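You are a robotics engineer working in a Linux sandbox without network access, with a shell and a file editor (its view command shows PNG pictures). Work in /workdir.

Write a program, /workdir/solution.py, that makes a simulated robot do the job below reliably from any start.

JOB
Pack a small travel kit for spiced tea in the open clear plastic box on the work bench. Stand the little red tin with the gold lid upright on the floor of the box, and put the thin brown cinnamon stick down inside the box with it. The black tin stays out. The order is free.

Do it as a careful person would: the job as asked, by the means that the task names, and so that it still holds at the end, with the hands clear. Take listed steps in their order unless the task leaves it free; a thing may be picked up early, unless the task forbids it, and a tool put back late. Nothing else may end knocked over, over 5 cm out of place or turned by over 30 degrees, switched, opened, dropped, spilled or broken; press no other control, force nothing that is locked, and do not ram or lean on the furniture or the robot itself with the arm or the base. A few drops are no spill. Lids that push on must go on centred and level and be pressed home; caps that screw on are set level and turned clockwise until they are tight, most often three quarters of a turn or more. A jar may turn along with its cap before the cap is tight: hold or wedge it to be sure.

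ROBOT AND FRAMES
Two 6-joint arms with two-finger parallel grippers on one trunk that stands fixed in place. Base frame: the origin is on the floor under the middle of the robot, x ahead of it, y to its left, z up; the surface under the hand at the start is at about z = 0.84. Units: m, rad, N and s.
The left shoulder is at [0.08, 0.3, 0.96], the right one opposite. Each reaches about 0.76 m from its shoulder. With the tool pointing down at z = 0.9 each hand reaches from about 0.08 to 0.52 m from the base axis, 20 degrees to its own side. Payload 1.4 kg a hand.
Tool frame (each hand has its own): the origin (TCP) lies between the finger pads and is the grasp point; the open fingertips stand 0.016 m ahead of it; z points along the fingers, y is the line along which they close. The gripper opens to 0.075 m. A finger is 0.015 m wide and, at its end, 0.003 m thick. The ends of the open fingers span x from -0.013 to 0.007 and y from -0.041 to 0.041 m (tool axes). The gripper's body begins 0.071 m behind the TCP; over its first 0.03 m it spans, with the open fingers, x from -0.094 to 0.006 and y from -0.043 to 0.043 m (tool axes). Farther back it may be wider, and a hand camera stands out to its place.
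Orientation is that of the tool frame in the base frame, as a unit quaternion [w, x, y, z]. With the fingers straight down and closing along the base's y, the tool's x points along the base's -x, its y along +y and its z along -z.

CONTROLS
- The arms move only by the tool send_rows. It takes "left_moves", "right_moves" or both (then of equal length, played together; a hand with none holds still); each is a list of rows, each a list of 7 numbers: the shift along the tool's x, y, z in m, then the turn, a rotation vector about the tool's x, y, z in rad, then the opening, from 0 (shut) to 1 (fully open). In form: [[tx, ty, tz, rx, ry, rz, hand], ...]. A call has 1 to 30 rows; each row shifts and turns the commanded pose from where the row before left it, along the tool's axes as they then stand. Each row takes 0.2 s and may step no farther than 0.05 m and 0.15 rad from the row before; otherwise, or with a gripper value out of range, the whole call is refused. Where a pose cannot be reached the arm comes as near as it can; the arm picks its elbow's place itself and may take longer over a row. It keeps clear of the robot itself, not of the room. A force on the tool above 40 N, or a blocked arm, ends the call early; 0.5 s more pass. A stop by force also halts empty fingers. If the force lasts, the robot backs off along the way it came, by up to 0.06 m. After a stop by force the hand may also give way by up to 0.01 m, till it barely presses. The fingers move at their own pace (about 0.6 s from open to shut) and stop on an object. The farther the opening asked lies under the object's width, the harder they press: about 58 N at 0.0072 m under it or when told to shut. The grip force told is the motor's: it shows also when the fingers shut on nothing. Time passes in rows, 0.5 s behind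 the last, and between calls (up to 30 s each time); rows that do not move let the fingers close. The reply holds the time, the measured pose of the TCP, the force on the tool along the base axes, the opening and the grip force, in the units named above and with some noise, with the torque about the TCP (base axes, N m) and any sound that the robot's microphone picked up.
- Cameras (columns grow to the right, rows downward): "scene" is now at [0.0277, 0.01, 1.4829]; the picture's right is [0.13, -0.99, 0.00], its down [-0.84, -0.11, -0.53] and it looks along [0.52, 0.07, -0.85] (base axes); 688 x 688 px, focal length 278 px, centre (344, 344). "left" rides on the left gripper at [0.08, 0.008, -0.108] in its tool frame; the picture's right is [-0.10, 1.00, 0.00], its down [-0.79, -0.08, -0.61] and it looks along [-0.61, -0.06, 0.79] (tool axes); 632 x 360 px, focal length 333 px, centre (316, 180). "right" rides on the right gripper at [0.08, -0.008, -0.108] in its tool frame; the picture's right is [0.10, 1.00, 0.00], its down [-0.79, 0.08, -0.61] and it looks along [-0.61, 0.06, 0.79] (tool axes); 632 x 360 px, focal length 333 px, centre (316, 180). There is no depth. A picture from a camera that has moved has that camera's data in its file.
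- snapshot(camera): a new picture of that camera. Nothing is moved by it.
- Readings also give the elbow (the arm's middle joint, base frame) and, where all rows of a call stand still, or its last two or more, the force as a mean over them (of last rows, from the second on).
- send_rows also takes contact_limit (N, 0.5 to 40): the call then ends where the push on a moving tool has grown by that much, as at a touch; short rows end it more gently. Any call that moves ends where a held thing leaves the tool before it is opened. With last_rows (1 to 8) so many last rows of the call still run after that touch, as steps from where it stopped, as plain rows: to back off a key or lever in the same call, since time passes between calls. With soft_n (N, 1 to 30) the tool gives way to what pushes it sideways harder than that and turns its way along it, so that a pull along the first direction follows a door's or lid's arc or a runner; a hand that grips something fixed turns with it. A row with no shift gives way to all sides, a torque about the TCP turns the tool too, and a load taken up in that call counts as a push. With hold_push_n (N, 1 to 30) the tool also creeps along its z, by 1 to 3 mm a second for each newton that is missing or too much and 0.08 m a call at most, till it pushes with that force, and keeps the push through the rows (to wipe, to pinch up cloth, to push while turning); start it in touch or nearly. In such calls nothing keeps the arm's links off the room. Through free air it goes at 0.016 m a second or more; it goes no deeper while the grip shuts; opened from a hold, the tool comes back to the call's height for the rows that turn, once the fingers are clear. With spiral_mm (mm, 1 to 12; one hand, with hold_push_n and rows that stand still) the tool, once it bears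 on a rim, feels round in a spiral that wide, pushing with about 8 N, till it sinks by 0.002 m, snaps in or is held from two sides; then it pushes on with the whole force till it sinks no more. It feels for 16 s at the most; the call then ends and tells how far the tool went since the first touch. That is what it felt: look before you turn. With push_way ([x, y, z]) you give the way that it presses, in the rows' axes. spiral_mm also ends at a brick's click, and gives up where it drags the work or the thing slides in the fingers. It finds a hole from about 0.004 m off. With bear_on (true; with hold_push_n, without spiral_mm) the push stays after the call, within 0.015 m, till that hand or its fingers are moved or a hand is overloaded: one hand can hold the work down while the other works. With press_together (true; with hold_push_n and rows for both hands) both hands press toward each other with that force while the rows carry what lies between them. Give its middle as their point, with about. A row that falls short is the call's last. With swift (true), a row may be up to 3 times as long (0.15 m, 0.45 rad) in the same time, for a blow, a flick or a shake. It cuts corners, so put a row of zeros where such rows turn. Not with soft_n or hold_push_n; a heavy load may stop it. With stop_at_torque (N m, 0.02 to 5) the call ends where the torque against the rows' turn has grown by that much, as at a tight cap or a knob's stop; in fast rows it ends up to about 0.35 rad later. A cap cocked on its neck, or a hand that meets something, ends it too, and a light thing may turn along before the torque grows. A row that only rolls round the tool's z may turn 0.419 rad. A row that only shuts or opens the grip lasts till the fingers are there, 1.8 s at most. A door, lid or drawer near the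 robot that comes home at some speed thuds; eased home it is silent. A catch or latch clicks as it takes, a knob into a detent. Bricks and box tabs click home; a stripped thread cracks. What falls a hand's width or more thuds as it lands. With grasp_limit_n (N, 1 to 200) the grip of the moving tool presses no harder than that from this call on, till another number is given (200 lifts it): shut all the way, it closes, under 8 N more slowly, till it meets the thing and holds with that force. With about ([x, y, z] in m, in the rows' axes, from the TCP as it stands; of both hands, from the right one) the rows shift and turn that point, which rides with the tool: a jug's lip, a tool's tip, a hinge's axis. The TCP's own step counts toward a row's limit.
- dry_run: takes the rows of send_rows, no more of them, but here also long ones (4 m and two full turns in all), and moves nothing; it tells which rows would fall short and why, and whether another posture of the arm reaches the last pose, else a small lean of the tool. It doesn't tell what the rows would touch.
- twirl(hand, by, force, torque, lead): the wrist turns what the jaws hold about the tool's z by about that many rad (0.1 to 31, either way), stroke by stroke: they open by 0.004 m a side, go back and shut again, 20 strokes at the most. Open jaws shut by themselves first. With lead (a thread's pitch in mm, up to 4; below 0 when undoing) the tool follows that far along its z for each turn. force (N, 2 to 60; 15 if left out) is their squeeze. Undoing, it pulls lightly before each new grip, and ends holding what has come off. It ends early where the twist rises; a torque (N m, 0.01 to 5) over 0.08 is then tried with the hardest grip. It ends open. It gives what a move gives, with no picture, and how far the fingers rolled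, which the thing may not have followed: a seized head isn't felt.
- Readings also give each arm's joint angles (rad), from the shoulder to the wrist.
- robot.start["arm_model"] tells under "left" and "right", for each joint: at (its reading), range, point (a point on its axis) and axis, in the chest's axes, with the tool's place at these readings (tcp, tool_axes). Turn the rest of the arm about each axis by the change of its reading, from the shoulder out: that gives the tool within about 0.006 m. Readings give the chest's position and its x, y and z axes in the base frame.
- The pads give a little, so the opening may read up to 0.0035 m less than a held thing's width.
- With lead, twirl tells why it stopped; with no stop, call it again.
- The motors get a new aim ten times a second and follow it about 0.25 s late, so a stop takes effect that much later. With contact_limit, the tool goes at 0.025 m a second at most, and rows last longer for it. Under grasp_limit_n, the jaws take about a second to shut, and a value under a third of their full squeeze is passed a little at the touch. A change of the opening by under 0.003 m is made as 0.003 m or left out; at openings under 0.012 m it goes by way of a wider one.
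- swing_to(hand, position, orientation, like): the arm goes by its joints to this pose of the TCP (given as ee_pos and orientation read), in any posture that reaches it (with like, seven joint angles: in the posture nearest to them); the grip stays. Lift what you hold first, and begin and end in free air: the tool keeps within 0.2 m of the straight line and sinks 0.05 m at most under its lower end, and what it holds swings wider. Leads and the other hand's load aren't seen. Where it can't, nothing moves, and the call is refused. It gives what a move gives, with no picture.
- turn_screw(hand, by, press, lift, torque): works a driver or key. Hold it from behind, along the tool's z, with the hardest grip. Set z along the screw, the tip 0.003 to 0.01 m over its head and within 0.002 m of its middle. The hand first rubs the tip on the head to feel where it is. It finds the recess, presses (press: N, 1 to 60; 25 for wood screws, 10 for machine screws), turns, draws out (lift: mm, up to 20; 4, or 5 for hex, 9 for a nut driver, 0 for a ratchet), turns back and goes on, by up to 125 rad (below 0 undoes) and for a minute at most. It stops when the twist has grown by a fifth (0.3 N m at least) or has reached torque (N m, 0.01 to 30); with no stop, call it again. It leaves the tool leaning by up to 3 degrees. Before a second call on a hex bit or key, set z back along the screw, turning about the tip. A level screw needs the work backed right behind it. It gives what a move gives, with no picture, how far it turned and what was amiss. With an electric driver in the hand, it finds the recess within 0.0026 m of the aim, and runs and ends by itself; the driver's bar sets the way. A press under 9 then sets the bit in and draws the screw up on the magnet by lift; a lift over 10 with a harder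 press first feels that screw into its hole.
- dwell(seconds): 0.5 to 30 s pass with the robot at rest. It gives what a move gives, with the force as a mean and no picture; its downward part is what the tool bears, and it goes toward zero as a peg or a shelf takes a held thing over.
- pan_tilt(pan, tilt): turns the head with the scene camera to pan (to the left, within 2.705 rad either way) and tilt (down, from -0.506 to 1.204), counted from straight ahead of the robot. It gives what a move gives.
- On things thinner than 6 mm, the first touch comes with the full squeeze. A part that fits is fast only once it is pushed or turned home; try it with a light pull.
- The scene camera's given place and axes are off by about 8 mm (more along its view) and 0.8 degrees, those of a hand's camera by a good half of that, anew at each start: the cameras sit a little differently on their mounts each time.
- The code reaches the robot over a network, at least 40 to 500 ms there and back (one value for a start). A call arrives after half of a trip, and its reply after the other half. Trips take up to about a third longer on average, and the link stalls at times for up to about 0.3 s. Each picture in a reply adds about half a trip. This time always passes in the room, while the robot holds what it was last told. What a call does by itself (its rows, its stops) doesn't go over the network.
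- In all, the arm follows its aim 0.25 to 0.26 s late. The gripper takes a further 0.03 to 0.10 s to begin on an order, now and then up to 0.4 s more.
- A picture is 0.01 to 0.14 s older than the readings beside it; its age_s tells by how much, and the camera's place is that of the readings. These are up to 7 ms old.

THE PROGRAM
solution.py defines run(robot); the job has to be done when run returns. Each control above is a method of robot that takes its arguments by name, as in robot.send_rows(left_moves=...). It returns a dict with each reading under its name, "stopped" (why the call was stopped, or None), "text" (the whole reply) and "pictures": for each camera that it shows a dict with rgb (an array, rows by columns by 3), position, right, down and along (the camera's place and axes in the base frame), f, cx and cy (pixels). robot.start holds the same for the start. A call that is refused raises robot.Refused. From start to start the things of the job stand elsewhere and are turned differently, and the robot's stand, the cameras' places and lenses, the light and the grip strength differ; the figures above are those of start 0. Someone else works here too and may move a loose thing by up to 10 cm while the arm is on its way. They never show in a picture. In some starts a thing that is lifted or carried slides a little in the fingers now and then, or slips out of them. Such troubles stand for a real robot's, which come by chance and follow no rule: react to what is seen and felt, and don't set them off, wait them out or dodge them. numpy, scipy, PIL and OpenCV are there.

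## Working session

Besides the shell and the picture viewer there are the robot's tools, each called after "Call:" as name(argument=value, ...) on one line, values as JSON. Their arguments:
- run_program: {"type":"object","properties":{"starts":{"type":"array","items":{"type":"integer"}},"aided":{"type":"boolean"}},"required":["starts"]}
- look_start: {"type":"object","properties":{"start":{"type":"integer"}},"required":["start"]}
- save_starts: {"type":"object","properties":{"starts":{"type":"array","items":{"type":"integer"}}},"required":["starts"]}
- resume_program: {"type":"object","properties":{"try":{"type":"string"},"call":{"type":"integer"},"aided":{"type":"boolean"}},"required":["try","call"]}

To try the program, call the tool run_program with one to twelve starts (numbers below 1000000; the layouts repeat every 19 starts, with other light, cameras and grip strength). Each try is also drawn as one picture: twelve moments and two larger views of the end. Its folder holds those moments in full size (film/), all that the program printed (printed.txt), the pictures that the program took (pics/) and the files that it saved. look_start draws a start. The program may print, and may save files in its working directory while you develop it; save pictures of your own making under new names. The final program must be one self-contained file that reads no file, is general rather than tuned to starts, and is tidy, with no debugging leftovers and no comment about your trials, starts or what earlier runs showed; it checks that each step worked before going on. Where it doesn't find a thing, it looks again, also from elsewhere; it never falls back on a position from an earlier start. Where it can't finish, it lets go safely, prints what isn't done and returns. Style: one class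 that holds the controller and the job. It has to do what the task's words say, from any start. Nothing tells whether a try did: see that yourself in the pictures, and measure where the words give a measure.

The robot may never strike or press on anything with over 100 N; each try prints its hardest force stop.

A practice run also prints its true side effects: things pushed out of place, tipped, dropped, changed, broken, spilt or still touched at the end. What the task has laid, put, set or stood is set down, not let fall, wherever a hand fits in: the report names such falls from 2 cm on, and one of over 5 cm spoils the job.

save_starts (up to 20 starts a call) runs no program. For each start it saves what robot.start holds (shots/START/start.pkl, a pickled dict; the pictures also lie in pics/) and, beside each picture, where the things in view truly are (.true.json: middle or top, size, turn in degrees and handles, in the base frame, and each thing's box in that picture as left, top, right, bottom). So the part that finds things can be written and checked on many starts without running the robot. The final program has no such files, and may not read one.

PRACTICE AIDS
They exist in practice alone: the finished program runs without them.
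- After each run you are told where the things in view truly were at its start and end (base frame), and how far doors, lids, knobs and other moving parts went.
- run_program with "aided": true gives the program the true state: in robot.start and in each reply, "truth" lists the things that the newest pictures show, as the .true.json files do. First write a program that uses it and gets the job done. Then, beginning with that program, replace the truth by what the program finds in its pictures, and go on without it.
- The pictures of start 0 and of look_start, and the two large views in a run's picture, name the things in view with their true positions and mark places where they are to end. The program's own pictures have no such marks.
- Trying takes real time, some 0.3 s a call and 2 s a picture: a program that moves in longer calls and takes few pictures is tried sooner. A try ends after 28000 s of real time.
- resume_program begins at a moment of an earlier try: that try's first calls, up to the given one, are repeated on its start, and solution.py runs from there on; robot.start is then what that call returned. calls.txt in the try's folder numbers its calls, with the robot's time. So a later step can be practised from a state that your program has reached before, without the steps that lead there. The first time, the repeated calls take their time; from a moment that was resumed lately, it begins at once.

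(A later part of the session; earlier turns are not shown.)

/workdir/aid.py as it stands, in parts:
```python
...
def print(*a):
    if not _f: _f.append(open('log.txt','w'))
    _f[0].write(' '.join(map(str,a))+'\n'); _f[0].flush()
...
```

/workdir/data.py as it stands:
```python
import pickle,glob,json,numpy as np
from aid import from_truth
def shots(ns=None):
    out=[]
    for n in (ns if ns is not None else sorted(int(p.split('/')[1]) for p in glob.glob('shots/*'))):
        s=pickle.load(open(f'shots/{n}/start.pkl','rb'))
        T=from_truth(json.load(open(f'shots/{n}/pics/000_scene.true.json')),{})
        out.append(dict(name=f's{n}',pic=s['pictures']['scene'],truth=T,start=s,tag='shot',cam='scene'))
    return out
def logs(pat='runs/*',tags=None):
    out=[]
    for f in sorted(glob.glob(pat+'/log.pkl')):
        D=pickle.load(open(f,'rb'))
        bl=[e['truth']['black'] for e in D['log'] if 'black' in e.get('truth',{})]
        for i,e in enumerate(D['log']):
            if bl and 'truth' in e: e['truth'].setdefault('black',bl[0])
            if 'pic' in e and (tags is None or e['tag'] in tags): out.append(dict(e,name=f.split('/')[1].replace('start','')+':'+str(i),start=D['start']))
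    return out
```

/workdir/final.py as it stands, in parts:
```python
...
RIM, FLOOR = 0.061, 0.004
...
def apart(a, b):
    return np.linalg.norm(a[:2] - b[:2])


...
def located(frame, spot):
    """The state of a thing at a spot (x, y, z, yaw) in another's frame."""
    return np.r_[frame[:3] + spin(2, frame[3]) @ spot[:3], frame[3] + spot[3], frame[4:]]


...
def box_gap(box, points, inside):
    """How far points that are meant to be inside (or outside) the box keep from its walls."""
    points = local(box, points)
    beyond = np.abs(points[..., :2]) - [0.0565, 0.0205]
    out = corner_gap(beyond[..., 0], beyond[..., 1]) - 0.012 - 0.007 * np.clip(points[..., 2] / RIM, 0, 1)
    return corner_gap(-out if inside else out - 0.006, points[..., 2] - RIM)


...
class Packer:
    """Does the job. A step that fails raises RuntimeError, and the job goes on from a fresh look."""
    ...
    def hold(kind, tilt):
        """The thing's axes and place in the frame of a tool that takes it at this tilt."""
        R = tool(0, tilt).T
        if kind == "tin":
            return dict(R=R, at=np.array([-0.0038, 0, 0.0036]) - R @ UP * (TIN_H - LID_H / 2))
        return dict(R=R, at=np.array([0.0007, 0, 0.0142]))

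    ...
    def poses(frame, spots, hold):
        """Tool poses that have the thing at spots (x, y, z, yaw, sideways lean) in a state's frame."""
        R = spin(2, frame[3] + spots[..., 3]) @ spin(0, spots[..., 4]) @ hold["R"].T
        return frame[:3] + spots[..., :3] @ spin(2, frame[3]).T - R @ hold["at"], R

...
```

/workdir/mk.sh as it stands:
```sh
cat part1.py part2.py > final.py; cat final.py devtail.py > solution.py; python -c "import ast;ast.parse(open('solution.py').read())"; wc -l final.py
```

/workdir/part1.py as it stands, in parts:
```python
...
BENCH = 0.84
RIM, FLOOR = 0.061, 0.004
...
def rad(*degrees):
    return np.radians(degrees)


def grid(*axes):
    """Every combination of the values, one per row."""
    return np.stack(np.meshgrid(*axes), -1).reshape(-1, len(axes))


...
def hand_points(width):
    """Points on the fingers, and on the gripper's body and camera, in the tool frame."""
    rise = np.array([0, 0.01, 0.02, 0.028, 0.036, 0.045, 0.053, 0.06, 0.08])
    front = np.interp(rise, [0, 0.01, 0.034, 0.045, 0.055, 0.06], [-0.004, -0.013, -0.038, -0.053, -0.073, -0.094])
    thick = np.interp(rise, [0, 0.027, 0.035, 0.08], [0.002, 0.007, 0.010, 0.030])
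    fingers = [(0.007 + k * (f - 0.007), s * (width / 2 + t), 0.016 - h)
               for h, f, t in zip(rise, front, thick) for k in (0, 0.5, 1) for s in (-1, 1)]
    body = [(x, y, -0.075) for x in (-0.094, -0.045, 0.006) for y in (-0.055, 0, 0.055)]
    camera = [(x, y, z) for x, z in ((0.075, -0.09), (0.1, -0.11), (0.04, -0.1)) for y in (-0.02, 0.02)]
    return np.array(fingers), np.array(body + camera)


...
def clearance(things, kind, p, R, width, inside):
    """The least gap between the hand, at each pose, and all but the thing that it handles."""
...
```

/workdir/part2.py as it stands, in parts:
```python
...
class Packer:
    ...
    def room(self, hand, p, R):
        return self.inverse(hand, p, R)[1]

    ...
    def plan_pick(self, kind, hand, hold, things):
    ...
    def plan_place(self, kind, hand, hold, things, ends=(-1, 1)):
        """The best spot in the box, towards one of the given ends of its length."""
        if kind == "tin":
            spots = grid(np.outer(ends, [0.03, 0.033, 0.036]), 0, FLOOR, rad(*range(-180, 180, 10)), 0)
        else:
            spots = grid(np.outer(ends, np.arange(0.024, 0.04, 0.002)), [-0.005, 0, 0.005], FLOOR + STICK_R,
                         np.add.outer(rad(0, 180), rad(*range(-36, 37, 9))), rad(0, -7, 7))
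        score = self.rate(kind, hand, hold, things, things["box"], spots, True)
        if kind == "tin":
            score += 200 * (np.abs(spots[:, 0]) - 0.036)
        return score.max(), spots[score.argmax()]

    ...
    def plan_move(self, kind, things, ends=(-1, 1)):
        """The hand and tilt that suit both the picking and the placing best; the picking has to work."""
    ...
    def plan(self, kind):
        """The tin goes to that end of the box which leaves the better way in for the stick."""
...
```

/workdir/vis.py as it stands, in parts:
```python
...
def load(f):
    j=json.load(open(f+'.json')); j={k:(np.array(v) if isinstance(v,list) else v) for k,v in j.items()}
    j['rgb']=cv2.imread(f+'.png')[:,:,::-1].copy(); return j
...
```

```bash
cd /workdir && for d in runs/012_start{0,2,5}; do echo $d; grep -v "not to be seen" $d/log.txt; done
```

```text
runs/012_start0
  14.8 survey box [10.7 -1.4 -1.1] -0.2° | stick [13.1 -0.5 -0.7] -0.0° | tin [11.1 -0.2 -0.1] | black [11.1  0.2 -0.5]
  14.8 plan tin left score -1.8 tilt 37 pick [-30.   0.] place (array([36.,  0.]), array([70.,  0.]))
  29.1     #1 search 0.93 red 0.67 tin [-0.4 -4.4  6.4] w[1.7 2.8]
  33.1   #2 track tin [-1.1 -6.7  8.2] w[1.4 2.6]
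  39.6   #3 track tin [-2.2 -7.8  9.5] w[1.8 2.8]
  44.0   #4 load tilt -36.8 off [-1.2 -0.2  1.8] w 0.0498 true [29.5  8.  37.3] est [19.7 -0.2 33. ] tilt 0
  47.6 pick done
  51.8     #5 load tilt -36.3 off [-1.1 -0.2  1.8] w 0.0498 true [26.1  0.2 39.6] est [19.4 -0.2 33.3] tilt 4
  51.8     #5 search 0.78 red -0.19 box [-0.4  0.9  4.3] 2.2° w[-0.4  3.9]
  58.5     #6 load tilt -36.1 off [-1.1 -0.3  1.6] w 0.0498 true [24.7 -2.8 36.9] est [19.4 -0.3 33.6] tilt 2
  58.5   #6 track box [-3.3 -0.8  4.5] 1.2° w[-0.3  3.6]
  82.7     touch 2.2 xy [ 2.4 -1. ] F [0.1, 0.0, 2.1]
  90.2     >> TRUTH tin moved [-8.  2. 62.] to [601. 186. 906.] tilt 2
  90.2     >> TRUTH box moved [-8.  2. 61.] to [579. 212. 901.] tilt 2
  90.2   set_down done
  94.0       >> TRUTH tin moved [-84. -10.  -8.] to [517. 176. 898.] tilt 27
  94.0       >> TRUTH box moved [-101.  -29.   -9.] to [478. 183. 892.] tilt 27
  94.0       #7 search 0.40 red -0.01 box [ 77.7  85.  -54.9] -33.6° w[ 3.9 -0.2]
  94.0 PRINT Setback: the box is not where it was seen
  96.2   >> TRUTH tin moved [ 0. -1. 17.] to [517. 175. 915.] tilt 26
  96.2   >> TRUTH box moved [-1.  0. 17.] to [477. 182. 909.] tilt 26
 103.2   >> TRUTH tin moved [-303.  332.   36.] to [214. 507. 951.] tilt 21
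 103.2   >> TRUTH box moved [-287.  290.   36.] to [190. 472. 945.] tilt 21
 105.0   >> TRUTH tin moved [-8.  0. -2.] to [206. 507. 949.] tilt 21
 105.0   >> TRUTH box moved [-7.  0. -3.] to [183. 472. 942.] tilt 21
 287.6   >> TRUTH tin moved [ 160.   75. -945.] to [364. 584.   0.] tilt 84
 287.6   >> TRUTH box moved [ 150.  101. -939.] to [331. 572.   0.] tilt 0
 333.9 PRINT Not done: the red tin was not seen in place in the box.
 333.9 PRINT Not done: the cinnamon stick was not seen in place in the box.
runs/012_start2
  13.6 survey box [-2.   7.1 -2.3] 1.5° | stick [-3.7  7.4 -0.7] 0.7° | tin [-0.8  8.5 -1. ] | black [ 0.1 10.1 -1.2]
  13.6 plan tin right score -0.8 tilt 22 pick [30.  0.] place (array([-33.,   0.]), array([100.,   0.]))
  23.2     #1 search 0.88 red 0.72 tin [0.4 3.6 0.6] w[1.3 1.7]
  25.1     >> TRUTH box moved [ 0. 94.  0.] to [ 449. -101.  840.] tilt 0
  26.1   #2 track tin [0.3 0.3 1.5] w[1.4 1.7]
  33.4   #3 track tin [ 0.5 -2.6  2.1] w[1.4 1.9]
  42.6   #4 load tilt -21.8 off [-0.6 -0.   0.8] w 0.0499 true [13.7  2.2 40.4] est [11.1 -0.  39.3] tilt 0
  45.1 pick done
  48.0     #5 load tilt -21.4 off [-0.4 -0.1  0.6] w 0.0499 true [14.1 -0.5 41.4] est [10.8 -0.1 39.6] tilt 3
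  48.0     #5 search 0.85 red -0.10 box [-9.8  0.2 -1. ] 4.6° w[0.3 2.8]
  48.0 PRINT Setback: the box is not where it was seen
  56.9 survey box [-2.9  5.9 -2.4] 0.6° | stick [-1.3  6.1 -0.7] 0.9° | black [ 0.4 10.1 -1.2]
  66.1     #7 load tilt -21.2 off [-0.4 -0.2  0.6] w 0.0499 true [15.  -2.6 41.9] est [10.7 -0.2 39.7] tilt 3
  66.1     #7 search 0.83 red -0.14 box [-5.7  5.5 -1.4] 3.4° w[-0.2  2.9]
  71.5     #8 load tilt -21.3 off [-0.4 -0.2  0.6] w 0.0499 true [15.4 -3.5 41.2] est [10.7 -0.2 39.7] tilt 0
  71.5   #8 track box [-0.5  4.5  1.7] 3.6° w[-0.5  2.7]
  88.5     touch 0.6 xy [3.6 1.8] F [0.9, 0.7, 3.9]
  91.1   set_down done
  93.5       #9 search 0.79 red -0.16 box [-1.4  7.6 -1.2] 3.8° w[-1.3  1.9]
  93.5     #9 search 0.73 red -0.09 tin [-1.1  8.  -2.5] w[-1.4  1.8]
  93.5   inspect {'tin'} ['tin [-34.9   3.5   2.7] true [-34.7   0.8   4. ]']
  93.5 place done
 104.7 survey box [-2.8  5.9 -1.9] 0.9° | tin [-0.8  6.6 -3.1] | stick [-1.2  6.3 -0.7] 0.9° | black [ 0.2 10.2 -1.1]
 104.7 plan stick right score -1.7 tilt 22 pick [0. 6.] place (array([30.,  5.]), array([27.,  0.]))
 117.2     #11 search 0.94 red 0.30 stick [-1.6  5.9  0.8] 3.4°
 119.1   #12 track stick [-2.   2.1  4. ] 3.4° w[-1.1  0.8]
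 128.6   #13 track stick [-3.   2.2  4.3] 3.5° w[-1.6  0.4]
 137.0   touch -0.8 xy [-0.9  0.3] F [-8.9, -3.4, 1.0]
 140.8   #14 load tilt -22.5 off [ 0.3 -0.2  0.9] w 0.0102 true [-1.6 -2.  17.2] est [ 0.1 -0.2 13.5] tilt 0
 143.5 pick done
 148.1     #15 load tilt -22.7 off [0.2 0.  0.3] w 0.0102 true [-6.4 -0.5 18.5] est [ 0.3  0.  14. ] tilt 8
 148.1     #15 search 0.82 red -0.05 box [-6.9 11.4 -0.2] 4.3° w[-1.1 -0.7]
 158.8     #16 load tilt -14.2 off [-1.2  0.3 -4.3] w 0.0102 true [ 4.4  2.5 13.8] est [ 2.9  0.3 18.1] tilt 5
 158.8   #16 track box [2.2 8.  3.3] 4.8°
 175.8     touch -2.3 xy [-0.2 -0.2] F [-2.2, -0.8, 3.2]
 176.7     >> TRUTH box moved [5. 0. 0.] to [ 454. -100.  840.] tilt 0
 178.2   set_down done
 182.2       #17 search 0.78 red -0.19 box [-4.1  3.  -0.9] 3.7° w[-1.1  2.3]
 182.2     #17 search 0.77 red 0.17 tin [-6.   3.2 -0.8] w[-1.3  2.3]
 182.2     #17 search 0.98 red 0.27 stick [-1.7  5.2 -4.1] 4.5° w[-1.   2.3]
 182.2   inspect {'stick', 'tin'} ['tin [-35.9  -0.    4.1] true [-35.2  -0.5   4. ]', 'stick [23.6  5.5  6.8] true [24.7  4.1 10. ]']
 182.2 place done
 191.8 PRINT Done: the red tin and the cinnamon stick are in the box.
runs/012_start5
  14.1 survey box [-14.   -8.4  -4.1] 0.3° | stick [-12.9 -10.1  -1.1] -0.4° | tin [-12.6  -5.9  -0.3] | black [-12.6  -4.   -1.3]
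  14.1 plan tin right score -1.0 tilt 27 pick [40.  0.] place (array([-33.,   0.]), array([100.,   0.]))
  23.8     #1 search 0.92 red 0.62 tin [ 2.5 -0.9  3.3] w[-4.2  2.9]
  27.4   #2 track tin [-0.8  2.6  6.1] w[-4.5  2.5]
  37.9   #3 track tin [-1.4  4.1  6.4] w[-4.7  2.1]
  41.7   #4 load tilt -27.4 off [-0.9  0.4  1.7] w 0.0501 true [20.2 -6.4 40.8] est [14.4  0.3 36.7] tilt 0
  44.6 pick done
  50.2     #5 load tilt -27.1 off [-0.8  0.6  1.7] w 0.0501 true [19.7 -1.5 39.8] est [14.1  0.6 36.9] tilt 4
  50.2     #5 search 0.83 red -0.03 box [ 7.  -8.9 -2.6] -4.3° w[-4.9 -0.6]
  56.6     #6 load tilt -27.0 off [-0.5  0.5  1.5] w 0.0501 true [24.3  2.3 41.3] est [13.9  0.5 37.2] tilt 5
  56.6 PRINT Setback: the box has moved
  71.5 survey box [-13.6  -8.2  -4.1] 0.2° | stick [-12.9 -10.2  -1.1] -0.7° | black [-12.6  -4.   -1.2]
  84.6     #8 load tilt -27.0 off [-0.7  0.6  1.6] w 0.0501 true [19.5 -1.7 40.5] est [13.9  0.6 37. ] tilt 4
  84.6     #8 search 0.82 red -0.02 box [ 6.6 -7.7 -0.1] -4.1° w[-4.  -0.6]
  91.2     #9 load tilt -27.0 off [-0.3  0.5  1.3] w 0.0501 true [20.7  5.8 42.8] est [13.8  0.5 37.5] tilt 4
  91.2   #9 track box [ 4.8 -2.5  5.2] -5.2° w[-4.  -1.1]
 109.4     touch -0.2 xy [-0.5  0.2] F [-7.4, -1.8, -0.7]
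 112.0   set_down done
 116.9       #10 search 0.82 red 0.18 box [ 8.  -2.3  0.7] -5.0° w[-4.9  1.5]
 116.9     #10 search 0.62 red -0.06 tin [7.6 1.7 0.8] w[-4.8  1.6]
 116.9   inspect {'tin'} ['tin [-30.6   0.8   4.2] true [30.8  0.6  4. ]']
 116.9 place done
 129.2 survey box [-13.3  -8.5  -4.6] -0.3° | tin [-13.5  -6.9  -4.4] | stick [-12.8 -10.1  -1.1] -0.7° | black [-12.6  -4.   -1.3]
 129.2 plan stick left score -0.9 tilt 22 pick [0. 0.] place (array([30., -5.]), array([-36.,   0.]))
 141.9     #12 search 1.00 red 0.30 stick [-0.7  0.5 -1.4] 1.3° w[-3.6 -1.4]
 144.1   #13 track stick [-0.2  2.3 -1.4] 1.3° w[-3.8 -1.7]
 149.8   #14 track stick [ 0.5  4.3 -2.3] 1.3° w[-3.4 -1.8]
 160.5   touch -2.6 xy [-0.3  0.2] F [-1.5, 1.1, 3.1]
 163.7   >> TRUTH stick moved [-4. -2.  0.] to [381. 121. 846.] tilt 3
 164.7   #15 load tilt -21.6 off [ 0.3 -0.2  1.2] w 0.0099 true [-5.3 -3.3 10.3] est [-0.  -0.2 13.2] tilt 3
 167.8 pick done
 171.0     #16 load tilt -21.4 off [ 0.5 -0.3  1.5] w 0.0097 true [-1.8 -4.4  9.1] est [-0.3 -0.3 13. ] tilt 3
 171.0     #16 search 0.70 red -0.07 box [ 5.5  7.5 -6.4] 1.8° w[-0.2 -1.8]
 176.8     #17 load tilt -21.5 off [ 0.7 -0.1  1.6] w 0.0097 true [-1.  -2.2 10.2] est [-0.5 -0.1 12.9] tilt 6
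 176.8   #17 track box [ 4.5  0.9 -3.4] 1.2° w[-0.9 -2.1]
 192.5     touch 2.3 xy [-0.1 -0.4] F [5.1, -2.0, 3.0]
 195.3   set_down done
 197.6       #18 search 0.71 red 0.38 box [ 1.   4.9 -3. ] 1.8° w[-0.5 -0.7]
 197.6     #18 search 0.76 red -0.05 tin [ 2.6  3.9 -1.8] w[-0.6 -0.7]
 197.6     #18 search 0.87 red 0.32 stick [19.4 -1.9 -3.3] 2.2° w[-0.5 -0.7]
 197.6   inspect {'tin', 'stick'} ['tin [-30.5  -1.2   5.1] true [31.8  1.   4. ]', 'stick [31.3 -3.6  9.8] true [-31.   3.  10.]']
 197.6 place done
 208.9 PRINT Done: the red tin and the cinnamon stick are in the box.
```

View /workdir/runs/012_start0/film.png

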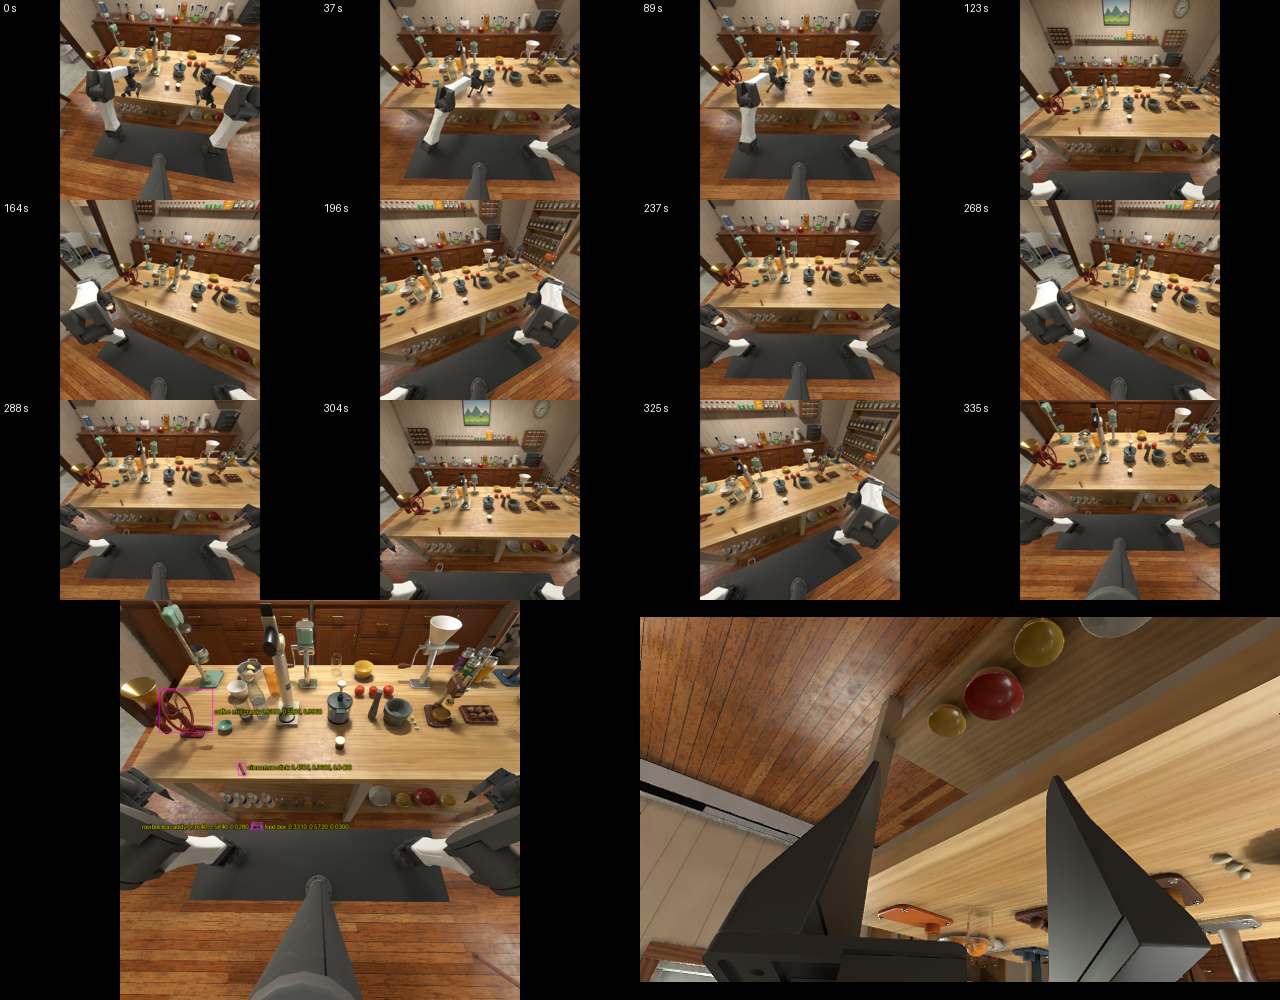

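```bash
cd /workdir && python ov.py runs/012_start0 2 1.2 4 5 6 7; cat runs/012_start0/calls.txt | sed -n 40,75p | cut -c1-220
```

```text
40 76.8 s send_rows
41 78.0 s send_rows
42 79.1 s send_rows
43 80.3 s send_rows
44 81.5 s send_rows
45 82.7 s send_rows
46 88.6 s send_rows
47 90.2 s send_rows
48 94.0 s send_rows
49 94.5 s snapshot
50 96.2 s send_rows
51 103.2 s send_rows
52 105.0 s send_rows
53 106.5 s pan_tilt
54 106.9 s snapshot
55 111.5 s pan_tilt
56 112.0 s snapshot
57 117.0 s pan_tilt
58 117.5 s snapshot
59 122.3 s pan_tilt
60 122.8 s snapshot
61 127.7 s pan_tilt
62 128.2 s snapshot
63 132.8 s pan_tilt
64 133.2 s snapshot
65 137.9 s pan_tilt
66 138.4 s snapshot
67 143.2 s pan_tilt
68 143.7 s snapshot
69 148.3 s pan_tilt
70 148.7 s snapshot
71 153.4 s pan_tilt
72 153.9 s snapshot
73 158.5 s pan_tilt
74 159.0 s snapshot
75 163.8 s pan_tilt
```

View /workdir/v/a.png

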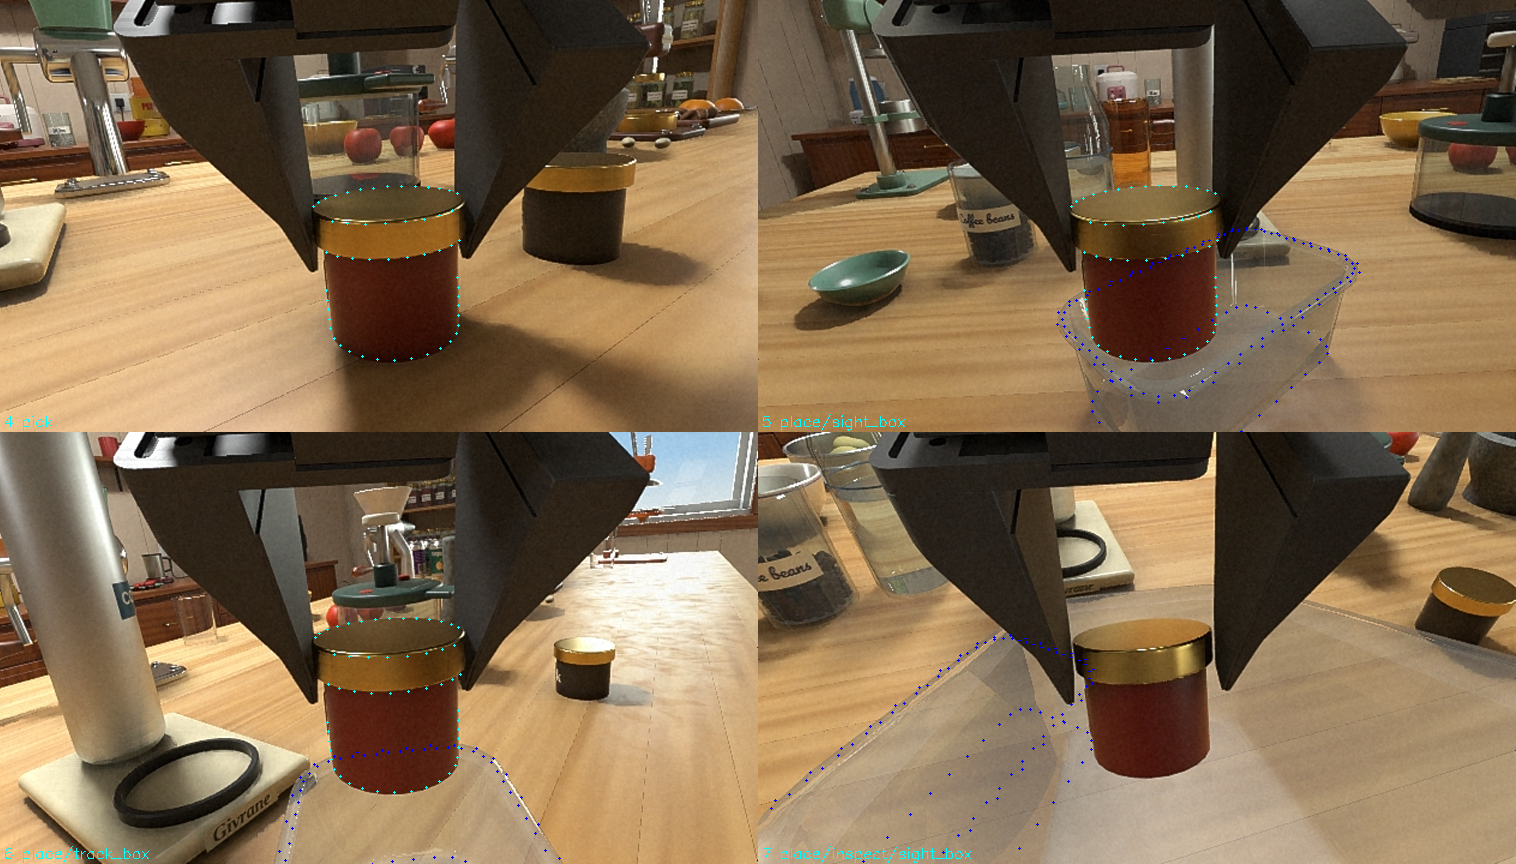

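```bash
cd /workdir && grep -n "0.008\|0.055\|0.057" sol_aided.py | head -20; cat > t23.py <<'EOF'
import sys,time
from final import *
from data import *
np.set_printoptions(precision=1,suppress=True,linewidth=200)
class R0: pass
S=shots(range(79)); lay={}
for e in S:
    n=int(e['name'][1:])%19
    for k,t in e['truth'].items(): lay.setdefault(n,{}).setdefault(k,np.r_[t['at'],t['yaw'],0,0,0])
for n,T in lay.items():
    if 'black' not in T: T['black']=T['tin']+[0,-.11,0,0,0,0,0]
pickle.dump(lay,open('lay.pkl','wb'))
for n,T in lay.items(): print(n,{k:(str(x[:2]*100),round(np.degrees(x[3]))) for k,x in T.items() if k!='black'})
EOF
python t23.py
```

```text
31:            self.move(h,p+UP*0.008,R,(1,1,.1))
47:        self.grip(h,self.reading[h+'_gripper_width']+0.008); self.show('open',h)
0 {'tin': ('[59.   1.1]', 90), 'box': ('[58.8 21.1]', -52), 'stick': ('[45.  36.8]', 30)}
1 {'tin': ('[59.  -6.7]', 90), 'stick': ('[53.1 18.1]', 87), 'box': ('[47.1  3.3]', -77)}
2 {'tin': ('[ 54.  -32.6]', 90), 'stick': ('[57.2 -9. ]', 151), 'box': ('[ 44.9 -19.5]', -77)}
3 {'tin': ('[ 44.5 -15. ]', 90), 'stick': ('[49.4 14.9]', 36), 'box': ('[50.8  0.1]', 84)}
4 {'tin': ('[ 49.  -28.1]', 90), 'stick': ('[37.6  9.6]', 241), 'box': ('[40.3 -9.1]', 102)}
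5 {'tin': ('[ 48.1 -15. ]', 90), 'stick': ('[38.5 12.3]', -67), 'box': ('[50.   1.4]', -168)}
6 {'tin': ('[54.   3.6]', 90), 'stick': ('[40.5 32.4]', 264), 'box': ('[42.3 14.2]', 69)}
7 {'tin': ('[ 54.  -11.1]', 90), 'stick': ('[60.  15.9]', -57), 'box': ('[43.7  2.8]', 22)}
8 {'tin': ('[ 54. -22.]', 90), 'stick': ('[43.2 16.8]', 180), 'box': ('[51.4 -2.3]', 145)}
9 {'tin': ('[54.  -0.8]', 90), 'stick': ('[45.4 37.2]', -20), 'box': ('[49.5 15.9]', -63)}
10 {'tin': ('[54.   8.7]', 90), 'box': ('[47.9 28.1]', -55)}
11 {'tin': ('[ 49.  -19.2]', 90), 'stick': ('[39.4 14.3]', -52), 'box': ('[44.8  2.5]', -4)}
12 {'tin': ('[ 54.  -25.5]', 90), 'stick': ('[53.5  2.2]', -15), 'box': ('[48.5 -9.2]', -21)}
13 {'tin': ('[54.   9.6]', 90), 'stick': ('[46.8 48.1]', 11), 'box': ('[54.8 27.9]', -142)}
14 {'tin': ('[ 49.9 -15. ]', 90), 'stick': ('[40.3 17.2]', 70), 'box': ('[46.1  4.6]', 178)}
15 {'tin': ('[ 49.  -31.9]', 90), 'stick': ('[51.7 -8.2]', 161), 'box': ('[ 51.9 -21.5]', -6)}
16 {'tin': ('[ 38.4 -15. ]', 90), 'stick': ('[39.  25.8]', 94), 'box': ('[45.  10.1]', -146)}
17 {'tin': ('[ 49.  -28.2]', 90), 'stick': ('[47.4  9.4]', 142), 'box': ('[49.5 -7.6]', -94)}
18 {'tin': ('[ 54.  -15.5]', 90), 'stick': ('[48.9 10.4]', 221), 'box': ('[52.  -0.8]', -172)}
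```

```bash
cd /workdir && python - <<'EOF'
s=open('part1.py').read()
i=s.index('    rise = np.array([0, 0.01'); j=s.index('    fingers = [(0.007')
s=s[:i]+'''    rise = np.r_[0, 0.01, np.arange(0.016, 0.062, 0.004), 0.08]
    front = np.interp(rise, [0, 0.01, 0.034, 0.045, 0.055, 0.06], [-0.004, -0.013, -0.038, -0.053, -0.073, -0.094])
    thick = np.interp(rise, [0, 0.0265, 0.08], [0.0026, 0.0075, 0.0304])
'''+s[j:]
open('part1.py','w').write(s)
EOF
sh mk.sh; cat > t24.py <<'EOF'
from final import *
np.set_printoptions(precision=1,suppress=True,linewidth=200)
things=dict(box=np.r_[0,0,BENCH,0,0,0,0])
yaws=np.arange(-90,91,15); print('      ',yaws)
for x in (0.03,0.036):
  for tilt in (2,12,22,32,42):
    for sgn in (0,180):
        h=Packer.hold('tin',np.radians(tilt)); spots=grid(x,0,FLOOR,rad(*(yaws+sgn)),0); p,R=Packer.poses(things['box'],spots,h)
        print(x,tilt,sgn,clearance(things,'tin',p,R,0.055,True)*1e3)
EOF
python t24.py
```

```text
913 final.py
       [-90 -75 -60 -45 -30 -15   0  15  30  45  60  75  90]
0.03 2 0 [ 4.8  3.2 -0.9 -2.  -2.7 -0.9  2.7 -0.9 -2.7 -2.  -0.9  3.2  4.8]
0.03 2 180 [ 4.8  3.2 -0.9 -2.  -2.7 -0.9  2.7 -0.9 -2.7 -2.  -0.9  3.2  4.8]
0.03 12 0 [ 7.2  6.   3.7  0.2 -1.  -0.4  2.1 -0.4 -1.   0.2  3.7  6.   7.2]
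0.03 12 180 [ 7.2  5.   3.7  0.2 -1.  -0.4  2.1 -0.4 -1.   0.2  3.7  5.   7.2]
0.03 22 0 [ 6.2  7.8  3.7  0.3 -1.9 -1.5  0.5 -1.5 -1.9  0.3  3.7  7.8  6.2]
0.03 22 180 [ 6.2  2.9  2.3  0.3 -1.9 -1.5  0.5 -1.5 -1.9  0.3  2.3  2.9  6.2]
0.03 32 0 [ 4.2  3.9  0.2 -3.2 -3.4 -3.2  0.1 -3.2 -3.4 -3.2  0.2  3.9  4.2]
0.03 32 180 [ 4.2  0.2  0.2 -3.2 -3.4 -3.2  0.1 -3.2 -3.4 -3.2  0.2  0.2  4.2]
0.03 42 0 [ 0.7 -1.1 -4.2 -5.8 -7.1 -5.2 -1.8 -5.2 -7.1 -5.8 -4.2 -1.1  0.7]
0.03 42 180 [ 0.7 -1.2 -4.2 -5.8 -7.1 -5.2 -1.8 -5.2 -7.1 -5.8 -4.2 -1.2  0.7]
0.036 2 0 [ 2.3 -0.9 -2.7 -2.  -2.7 -0.9  2.3 -0.9 -2.7 -2.  -2.7 -0.9  2.3]
0.036 2 180 [ 2.3  1.8 -0.9 -2.  -2.7 -0.9  2.7 -0.9 -2.7 -2.  -0.9  1.8  2.3]
0.036 12 0 [ 2.1  0.6 -1.   0.2 -1.  -0.4  2.1 -0.4 -1.   0.2 -1.   0.6  2.1]
0.036 12 180 [ 2.1 -0.4 -0.2  0.2 -1.  -0.4  2.1 -0.4 -1.   0.2 -0.2 -0.4  2.1]
0.036 22 0 [ 0.5  2.5  2.2  0.3 -1.9 -1.5  0.5 -1.5 -1.9  0.3  2.2  2.5  0.5]
0.036 22 180 [ 0.5 -1.5 -1.9  0.3 -1.9 -1.5  0.5 -1.5 -1.9  0.3 -1.9 -1.5  0.5]
0.036 32 0 [ 0.   0.8  0.2 -3.2 -3.4 -3.2  0.1 -3.2 -3.4 -3.2  0.2  0.8  0. ]
0.036 32 180 [ 0.  -3.2 -3.4 -3.2 -3.4 -3.2  0.  -3.2 -3.4 -3.2 -3.4 -3.2  0. ]
0.036 42 0 [-2.6 -1.2 -4.2 -5.8 -7.1 -5.2 -1.8 -5.2 -7.1 -5.8 -4.2 -1.2 -2.6]
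0.036 42 180 [-2.6 -5.2 -7.1 -5.8 -7.1 -5.2 -2.6 -5.2 -7.1 -5.8 -7.1 -5.2 -2.6]
```

```bash
cd /workdir && python - <<'EOF'
s=open('part2.py').read()
a='''            spots = grid(np.outer(ends, [0.03, 0.033, 0.036]), 0, FLOOR, rad(*range(-180, 180, 10)), 0)
'''
b='''            # The fingers have to open along the box's length: across it they would wedge between the walls.
            spots = grid(np.outer(ends, [0.027, 0.03, 0.033, 0.036]), [-0.003, 0, 0.003], FLOOR,
                         np.add.outer(rad(-90, 90), rad(*range(-32, 33, 8))), 0)
'''
assert a in s; s=s.replace(a,b); open('part2.py','w').write(s)
EOF
sh mk.sh; cat > t25.py <<'EOF'
import sys,pickle,time
from final import *
np.set_printoptions(precision=1,suppress=True,linewidth=200)
class R0: start=pickle.load(open('shots/0/start.pkl','rb'))
P=Packer(R0()); lay=pickle.load(open('lay.pkl','rb')); rng=np.random.default_rng(int(sys.argv[1]))
lay[10]['stick']=np.r_[.45,.45,.8455,1,0,0,0]
def free(T):
    b=T['box']
    for k in ('tin','black','stick'):
        if box_gap(b,np.r_[T[k][:2],b[2]+RIM-.001],False)<0.04: return False
    return apart(T['tin'],T['black'])>.07 and apart(T['tin'],T['stick'])>.07 and all(0.36<x[0]<0.63 and abs(x[1])<.5 for x in T.values())
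def info(pl,T):
    p,R=P.poses(T['box'],pl['place'][None],pl['hold']); k=pl['kind']
    g=clearance(T,k,p,R,dict(tin=.055,stick=.016)[k],True)[0]
    ps,_=P.plan_pick(k,pl['hand'],pl['hold'],T); qs,_=P.plan_place(k,pl['hand'],pl['hold'],T,[np.sign(pl['place'][0])])
    return f"{pl['hand'][0]} {pl['score']:5.1f} ({ps:5.1f} {qs:5.1f}) tilt {np.degrees(np.arccos(-pl['hold']['R'][2,2])):.0f} x{pl['place'][0]*1e3:3.0f} yaw {np.degrees(pl['place'][3]):4.0f} gap {g*1e3:4.1f} room {P.room(pl['hand'],p,R)[0]:5.2f}"
for n,T0 in lay.items():
    for rep in range(int(sys.argv[2])):
        while True:
            T={k:x.copy() for k,x in T0.items()}
            if sys.argv[1]=='0': break
            k=rng.choice(['box','box','box','tin','stick']); a=rng.uniform(0,6.28); T[k][:2]+=rng.uniform(.06,.1)*np.array([np.cos(a),np.sin(a)])
            if free(T): break
        P.things=T; P.packed={}; t=time.time(); pl=P.plan('tin'); t=time.time()-t; T2=T|dict(tin=located(T['box'],pl['place'])); p2=P.plan_move('stick',T2)
        if sys.argv[1]=='0' or min(pl['score'],p2['score'])<-5: print(n,T['box'][:2]*100,'|',info(pl,T),'|',info(p2,T2),f'{t:.1f}s')
EOF
python t25.py 0 1
```

```text
915 final.py
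0 [58.8 21.1] | l  -2.0 (  0.1  -1.7) tilt 37 x 36 yaw   66 gap  1.2 room  0.70 | l  -0.6 (  0.1  -0.7) tilt 22 x-28 yaw  -18 gap  5.5 room  0.34 1.0s
1 [47.1  3.3] | r  -1.4 (  0.1  -1.3) tilt 32 x 36 yaw   74 gap  2.9 room  0.80 | l  -0.6 ( -0.0  -0.6) tilt 22 x-28 yaw  -18 gap  5.5 room  0.56 0.9s
2 [ 44.9 -19.5] | r  -1.0 (  0.1  -1.0) tilt 22 x 33 yaw   82 gap  6.2 room  0.92 | r  -1.4 (  0.1  -1.2) tilt 32 x-32 yaw  162 gap  4.3 room  0.77 1.0s
3 [50.8  0.1] | r  -1.2 (  0.1  -1.3) tilt 22 x-33 yaw  -98 gap  6.2 room  0.29 | l  -1.8 ( -0.2  -1.5) tilt 17 x 32 yaw  180 gap  3.1 room  0.41 1.1s
4 [40.3 -9.1] | r  -1.0 (  0.1  -1.0) tilt 22 x 33 yaw  -82 gap  6.2 room  0.89 | r  -0.7 (  0.1  -0.8) tilt 22 x-30 yaw   18 gap  5.5 room  0.37 1.0s
5 [50.   1.4] | r  -1.7 (  0.1  -1.7) tilt 27 x 36 yaw  -82 gap  2.8 room  0.21 | l  -0.9 (  0.1  -0.8) tilt 27 x-30 yaw  171 gap  7.6 room  0.37 1.0s
6 [42.3 14.2] | l  -1.0 (  0.0  -1.0) tilt 22 x 33 yaw  -82 gap  6.2 room  0.93 | l  -1.3 (  0.0  -1.2) tilt 17 x-28 yaw  207 gap  3.4 room  0.71 1.0s
7 [43.7  2.8] | r  -1.3 (  0.1  -1.3) tilt 27 x 36 yaw   58 gap  2.9 room  0.40 | l  -0.8 ( -0.1  -0.6) tilt 27 x-28 yaw  -18 gap  5.9 room  0.87 0.9s
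8 [51.4 -2.3] | r  -1.2 (  0.1  -1.1) tilt 27 x-33 yaw -106 gap  5.9 room  0.45 | l  -0.8 (  0.1  -0.8) tilt 22 x 30 yaw  162 gap  5.5 room  0.52 1.1s
9 [49.5 15.9] | l  -1.2 (  0.0  -1.1) tilt 27 x 33 yaw   74 gap  5.9 room  0.82 | l  -0.8 (  0.1  -0.8) tilt 22 x-30 yaw  -18 gap  5.5 room  0.63 1.0s
10 [47.9 28.1] | l  -1.0 (  0.1  -1.0) tilt 22 x 33 yaw   82 gap  6.2 room  0.77 | l  -0.8 (  0.0  -0.8) tilt 22 x-30 yaw  -18 gap  5.5 room  0.64 1.1s
11 [44.8  2.5] | r  -1.2 (  0.1  -1.1) tilt 27 x 33 yaw   74 gap  5.9 room  0.52 | l  -0.8 (  0.0  -0.8) tilt 22 x-30 yaw  -18 gap  5.5 room  0.90 1.1s
12 [48.5 -9.2] | r  -1.0 (  0.1  -1.0) tilt 22 x 33 yaw   82 gap  6.2 room  0.60 | l  -0.9 (  0.1  -0.8) tilt 27 x-30 yaw  -18 gap  5.2 room  0.53 1.0s
13 [54.8 27.9] | l  -1.0 (  0.1  -1.1) tilt 22 x-33 yaw   98 gap  6.2 room  0.38 | l  -0.8 (  0.1  -0.8) tilt 22 x 30 yaw  198 gap  5.5 room  0.60 1.0s
14 [46.1  4.6] | r  -1.4 (  0.1  -1.3) tilt 32 x-36 yaw -106 gap  2.9 room  0.41 | l  -0.6 (  0.0  -0.6) tilt 22 x 28 yaw  162 gap  5.5 room  0.90 1.0s
15 [ 51.9 -21.5] | r  -1.1 (  0.0  -1.2) tilt 22 x 33 yaw   82 gap  6.2 room  0.33 | r  -0.8 (  0.1  -0.8) tilt 22 x-30 yaw  -18 gap  5.5 room  0.85 1.0s
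16 [45.  10.1] | l  -1.2 (  0.1  -1.1) tilt 27 x-33 yaw  106 gap  5.9 room  0.95 | l  -0.8 (  0.0  -0.8) tilt 22 x 30 yaw  198 gap  5.5 room  0.51 1.0s
17 [49.5 -7.6] | r  -1.0 (  0.1  -1.0) tilt 22 x 33 yaw   82 gap  6.2 room  0.68 | l  -1.5 (  0.1  -1.4) tilt 27 x-30 yaw   27 gap  3.1 room  0.26 1.0s
18 [52.  -0.8] | r  -2.3 (  0.1  -2.0) tilt 37 x-36 yaw -114 gap  1.2 room  0.20 | l  -0.9 ( -0.2  -0.7) tilt 22 x 28 yaw  162 gap  5.5 room  0.34 1.0s
```

```bash
cd /workdir && sed -i 's/score += 200 \* (np.abs(spots/score += 150 * (np.abs(spots/' part2.py && sh mk.sh && (python t25.py 1 4 > /tmp/a1 & python t25.py 2 4 > /tmp/a2; wait; cat /tmp/a1 /tmp/a2)
```

```text
915 final.py
```

```bash
cd /workdir && python ov.py runs/012_start5 3 0.85 5 6 9 10 17 18 && cp v/a.png v/b.png && python ov.py runs/012_start2 3 0.85 7 8 9 15 16 17 && python -c "
import cv2,numpy as np
cv2.imwrite('v/a.png',np.vstack([cv2.imread('v/b.png'),cv2.imread('v/a.png')]))"; for d in runs/012_start{3,4,6}; do echo $d; grep -v "load tilt\|done$" $d/log.txt | cut -c1-150; done
```

```text
runs/012_start3
  13.7 survey box [  2.5 -17.4  -1. ] -1.7° | stick [  3.1 -17.3  -0.8] -0.6° | tin [  2.1 -15.5  -0.8] | black [  1.9 -17.1  -0.3]
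  13.7 plan tin right score -0.8 tilt 22 pick [40.  0.] place (array([-33.,   0.]), array([-100.,    0.]))
  23.3     #1 search 0.86 red 0.61 tin [2.8 8.1 3.9] w[-1.2  4.7]
  25.3   #2 track tin [0.3 9.5 7.1] w[-1.3  4.8]
  29.2   #3 track tin [-1.2  9.3  8.3] w[-1.4  5.4]
  39.6     #5 search 0.84 red -0.11 box [-7.8 17.1  5.9] -0.4° w[-1.9  7. ]
  43.1   #6 track box [ 1.2 11.   8.9] -0.7° w[-2.   6.8]
  63.4     touch -0.9 xy [0.5 0. ] F [-1.3, 0.4, 0.4]
  69.6       #7 search 0.73 red -0.06 box [ 1.3 10.1  4.3] 0.1° w[-1.9  6.8]
  69.6     #7 search 0.70 red -0.07 tin [ 2.7 10.6  3.9] w[-2.1  6.9]
  69.6   inspect {'tin'} ['tin [-33.2  -4.8   3.6] true [-33.8  -3.6   4. ]']
  81.8 survey box [  4.  -17.2  -1.6] 0.3° | tin [  5.5 -16.7  -2. ] | stick [  3.1 -17.4  -0.8] -0.5° | black [  1.9 -17.1  -0.4]
  81.8 plan stick left score -1.5 tilt 22 pick [ 0. -6.] place (array([30., -5.]), array([207.,   0.]))
  93.3     #9 search 1.00 red 0.34 stick [ 2.5 -3.9  0.9] -2.5° w[0.4 0. ]
  95.1   #10 track stick [-0.3 -0.9  3.2] -2.5° w[1.9 0.1]
  99.1   #11 track stick [-3.1 -1.8  4.1] -2.8° w[ 2.7 -0. ]
 107.7   touch -1.6 xy [0.6 0. ] F [1.3, -1.7, 3.9]
 119.7     #13 search 0.78 red -0.07 box [-4.8 -8.9 -0.4] -3.0° w[1.2 2.5]
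 125.0   #14 track box [-0.1 -2.7  2.5] -3.0° w[1.1 2.7]
 140.5     touch 1.6 xy [ 0.7 -0.1] F [2.4, -1.7, 2.5]
 146.0       #15 search 0.78 red -0.19 box [-2.7 -0.3  2.2] -1.9° w[0.6 2.6]
 146.0     #15 search 0.82 red 0.59 tin [-2.6 -1.1  1.3] w[0.8 2.5]
 146.0     #15 search 0.92 red 0.29 stick [-0.9 -2.4 -0.4] -2.5° w[0.5 2.6]
 146.0   inspect {'tin', 'stick'} ['tin [-35.5  -5.    3.2] true [-34.8  -3.7   4. ]', 'stick [ 23.6 -10.6   7.5] true [25.1 -9.4 10. ]']
 156.7 PRINT Done: the red tin and the cinnamon stick are in the box.
runs/012_start4
  13.0 survey box [ 2.   3.3 -2.2] 0.9° | stick [ 3.6  3.1 -0.9] 1.6° | tin [ 3.9  5.1 -0.6] | black [ 4.7  6.  -0.9]
  13.0 plan tin right score -0.8 tilt 22 pick [30.  0.] place (array([-33.,   0.]), array([-100.,    0.]))
  21.5     #1 search 0.91 red 0.62 tin [ 6.8 -0.3 -3.9] w[-1.5 -1.4]
  24.1   #2 track tin [ 4.3 -1.8 -3.4] w[-1.6 -1.4]
  28.6   #3 track tin [ 0.7 -1.3 -1. ] w[-1.7 -0.3]
  41.6     #5 search 0.85 red -0.17 box [-3.8  0.4 -2.9] -0.8° w[-1.3  1.1]
  45.0   #6 track box [-0.9 -0.9 -2.1] -1.0° w[-1.5  1. ]
  61.0     touch 0.4 xy [2.4 0.4] F [-1.6, 0.3, 3.4]
  66.7       #7 search 0.83 red -0.08 box [-4.6 -0.5 -2.5] -1.1° w[-1.1  0.5]
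  66.7     #7 search 0.69 red -0.04 tin [-1.1  0.2 -4.5] w[-1.   0.4]
  66.7   inspect {'tin'} ['tin [-33.5  -3.2   2.1] true [-33.5   1.    4. ]']
  76.7 survey box [ 1.3  3.8 -1.5] 0.6° | tin [ 5.8  4.7 -3.4] | stick [ 3.7  3.2 -0.9] 1.5° | black [ 4.7  6.1 -0.8]
  76.7 plan stick right score -0.4 tilt 22 pick [0. 0.] place (array([30., -5.]), array([207.,   0.]))
  90.2     #9 search 0.98 red 0.29 stick [-1.3  4.1  0.9] -0.7° w[ 0.5 -1.2]
  93.0   #10 track stick [-1.8  2.6  2.4] -1.0° w[ 0.9 -1.8]
  98.4   #11 track stick [-3.   1.   2.1] -0.8° w[ 0.9 -1.9]
 107.3   touch -2.6 xy [1.3 0.2] F [0.2, 0.4, 4.3]
 120.0     #13 search 0.78 red -0.08 box [-1.4  0.5 -0.2] -1.8° w[-1.3 -0.4]
 123.8   #14 track box [-0.4 -0.4 -1.3] -2.0° w[-0.8 -0.2]
 138.0     touch -0.3 xy [0.2 0.3] F [-0.2, 0.6, 4.3]
 146.3       #15 search 0.83 red 0.05 box [-2.  -1.  -1.7] -1.9° w[-0.8  0.5]
 146.3     #15 search 0.81 red 0.20 tin [-1.6 -1.3 -2.3] w[-0.9  0.4]
 146.3     #15 search 1.00 red 0.26 stick [-1.2 -1.7 -1.3] -2.5° w[-0.9  0.5]
 146.3   inspect {'stick', 'tin'} ['tin [-33.2  -2.    3.4] true [-33.   -0.6   4. ]', 'stick [29.8 -5.6 10.4] true [30.4 -6.  10. ]']
 155.4 PRINT Done: the red tin and the cinnamon stick are in the box.
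runs/012_start6
  13.5 survey box [ -6.  -15.6  -1.6] -0.3° | stick [ -4.9 -14.2  -0.9] 0.1° | tin [ -3.9 -13.1  -0. ] | black [ -3.4 -12.9  -0.2]
  13.5 plan tin left score -0.9 tilt 27 pick [-30.   0.] place (array([-33.,   0.]), array([-100.,    0.]))
  26.3     #1 search 0.91 red 0.70 tin [ 0.4  2.6 -2.7] w[-1.2 -1.2]
  27.9   #2 track tin [ 1.1  2.3 -1.9] w[-1.4 -1.1]
  32.4   #3 track tin [ 1.9  2.5 -2. ] w[-1.2 -1.2]
  43.0     #5 search 0.85 red -0.06 box [-4.4  2.  -6.6] -0.2° w[-1.4  0.3]
  47.9   #6 track box [ 1.1  1.1 -5.5] -0.6° w[-1.6  0.1]
  62.5     touch 0.9 xy [ 5.  -2.9] F [1.3, -1.3, 3.2]
  67.3       #7 search 0.83 red -0.09 box [-3.2  4.  -1.3] -1.5° w[-1.  -0.8]
  67.3     #7 search 0.89 red 0.46 tin [-1.9  2.5 -2.3] w[-0.9 -0.9]
  67.3   inspect {'tin'} ['tin [-36.5  -7.5   3. ] true [-35.8  -4.8   4. ]']
  74.4 survey box [ -6.5 -15.8  -1. ] -0.6° | tin [ -4.5 -17.4  -2. ] | stick [ -4.8 -14.3  -0.9] -0.1° | black [ -3.4 -12.7  -0.1]
  74.4 plan stick left score -0.5 tilt 22 pick [180.   0.] place (array([28., -5.]), array([-27.,   0.]))
  85.5     #9 search 1.00 red 0.29 stick [-3.1  0.9  1.1] -1.7° w[0.5 0.1]
  87.1   #10 track stick [-1.8 -4.1  0.4] -1.6° w[-1.5 -0.1]
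  92.5   #11 track stick [-0.  -2.4 -1.1] -1.7° w[-1.5 -0.4]
 100.9   touch -2.2 xy [-0.3  0.2] F [0.8, -0.1, 4.7]
 109.6     #13 search 0.76 red -0.03 box [-6.   5.6  1.8] 0.6° w[-0.5  0.9]
 112.9   #14 track box [-0.1  2.1 -1.5] -1.1° w[-1.  -0.6]
 128.5     touch 3.7 xy [ 1.1 -1.9] F [-1.3, 1.1, 7.5]
 135.5       #15 search 0.81 red -0.07 box [-1.6  2.  -1.6] -1.5° w[-1.2 -0.9]
 135.5     #15 search 0.89 red 0.45 tin [-1.7  1.7 -1.9] w[-1.1 -1. ]
 135.5     #15 search 1.00 red 0.31 stick [ 0.2  1.2 -3.9] -1.4° w[-1.2 -0.9]
 135.5   inspect {'stick', 'tin'} ['tin [-36.5  -6.7   3.7] true [-36.2  -5.7   4. ]', 'stick [ 20.  -12.3   7.7] true [ 19.9 -10.8  10. ]']
 143.1 PRINT Done: the red tin and the cinnamon stick are in the box.
```

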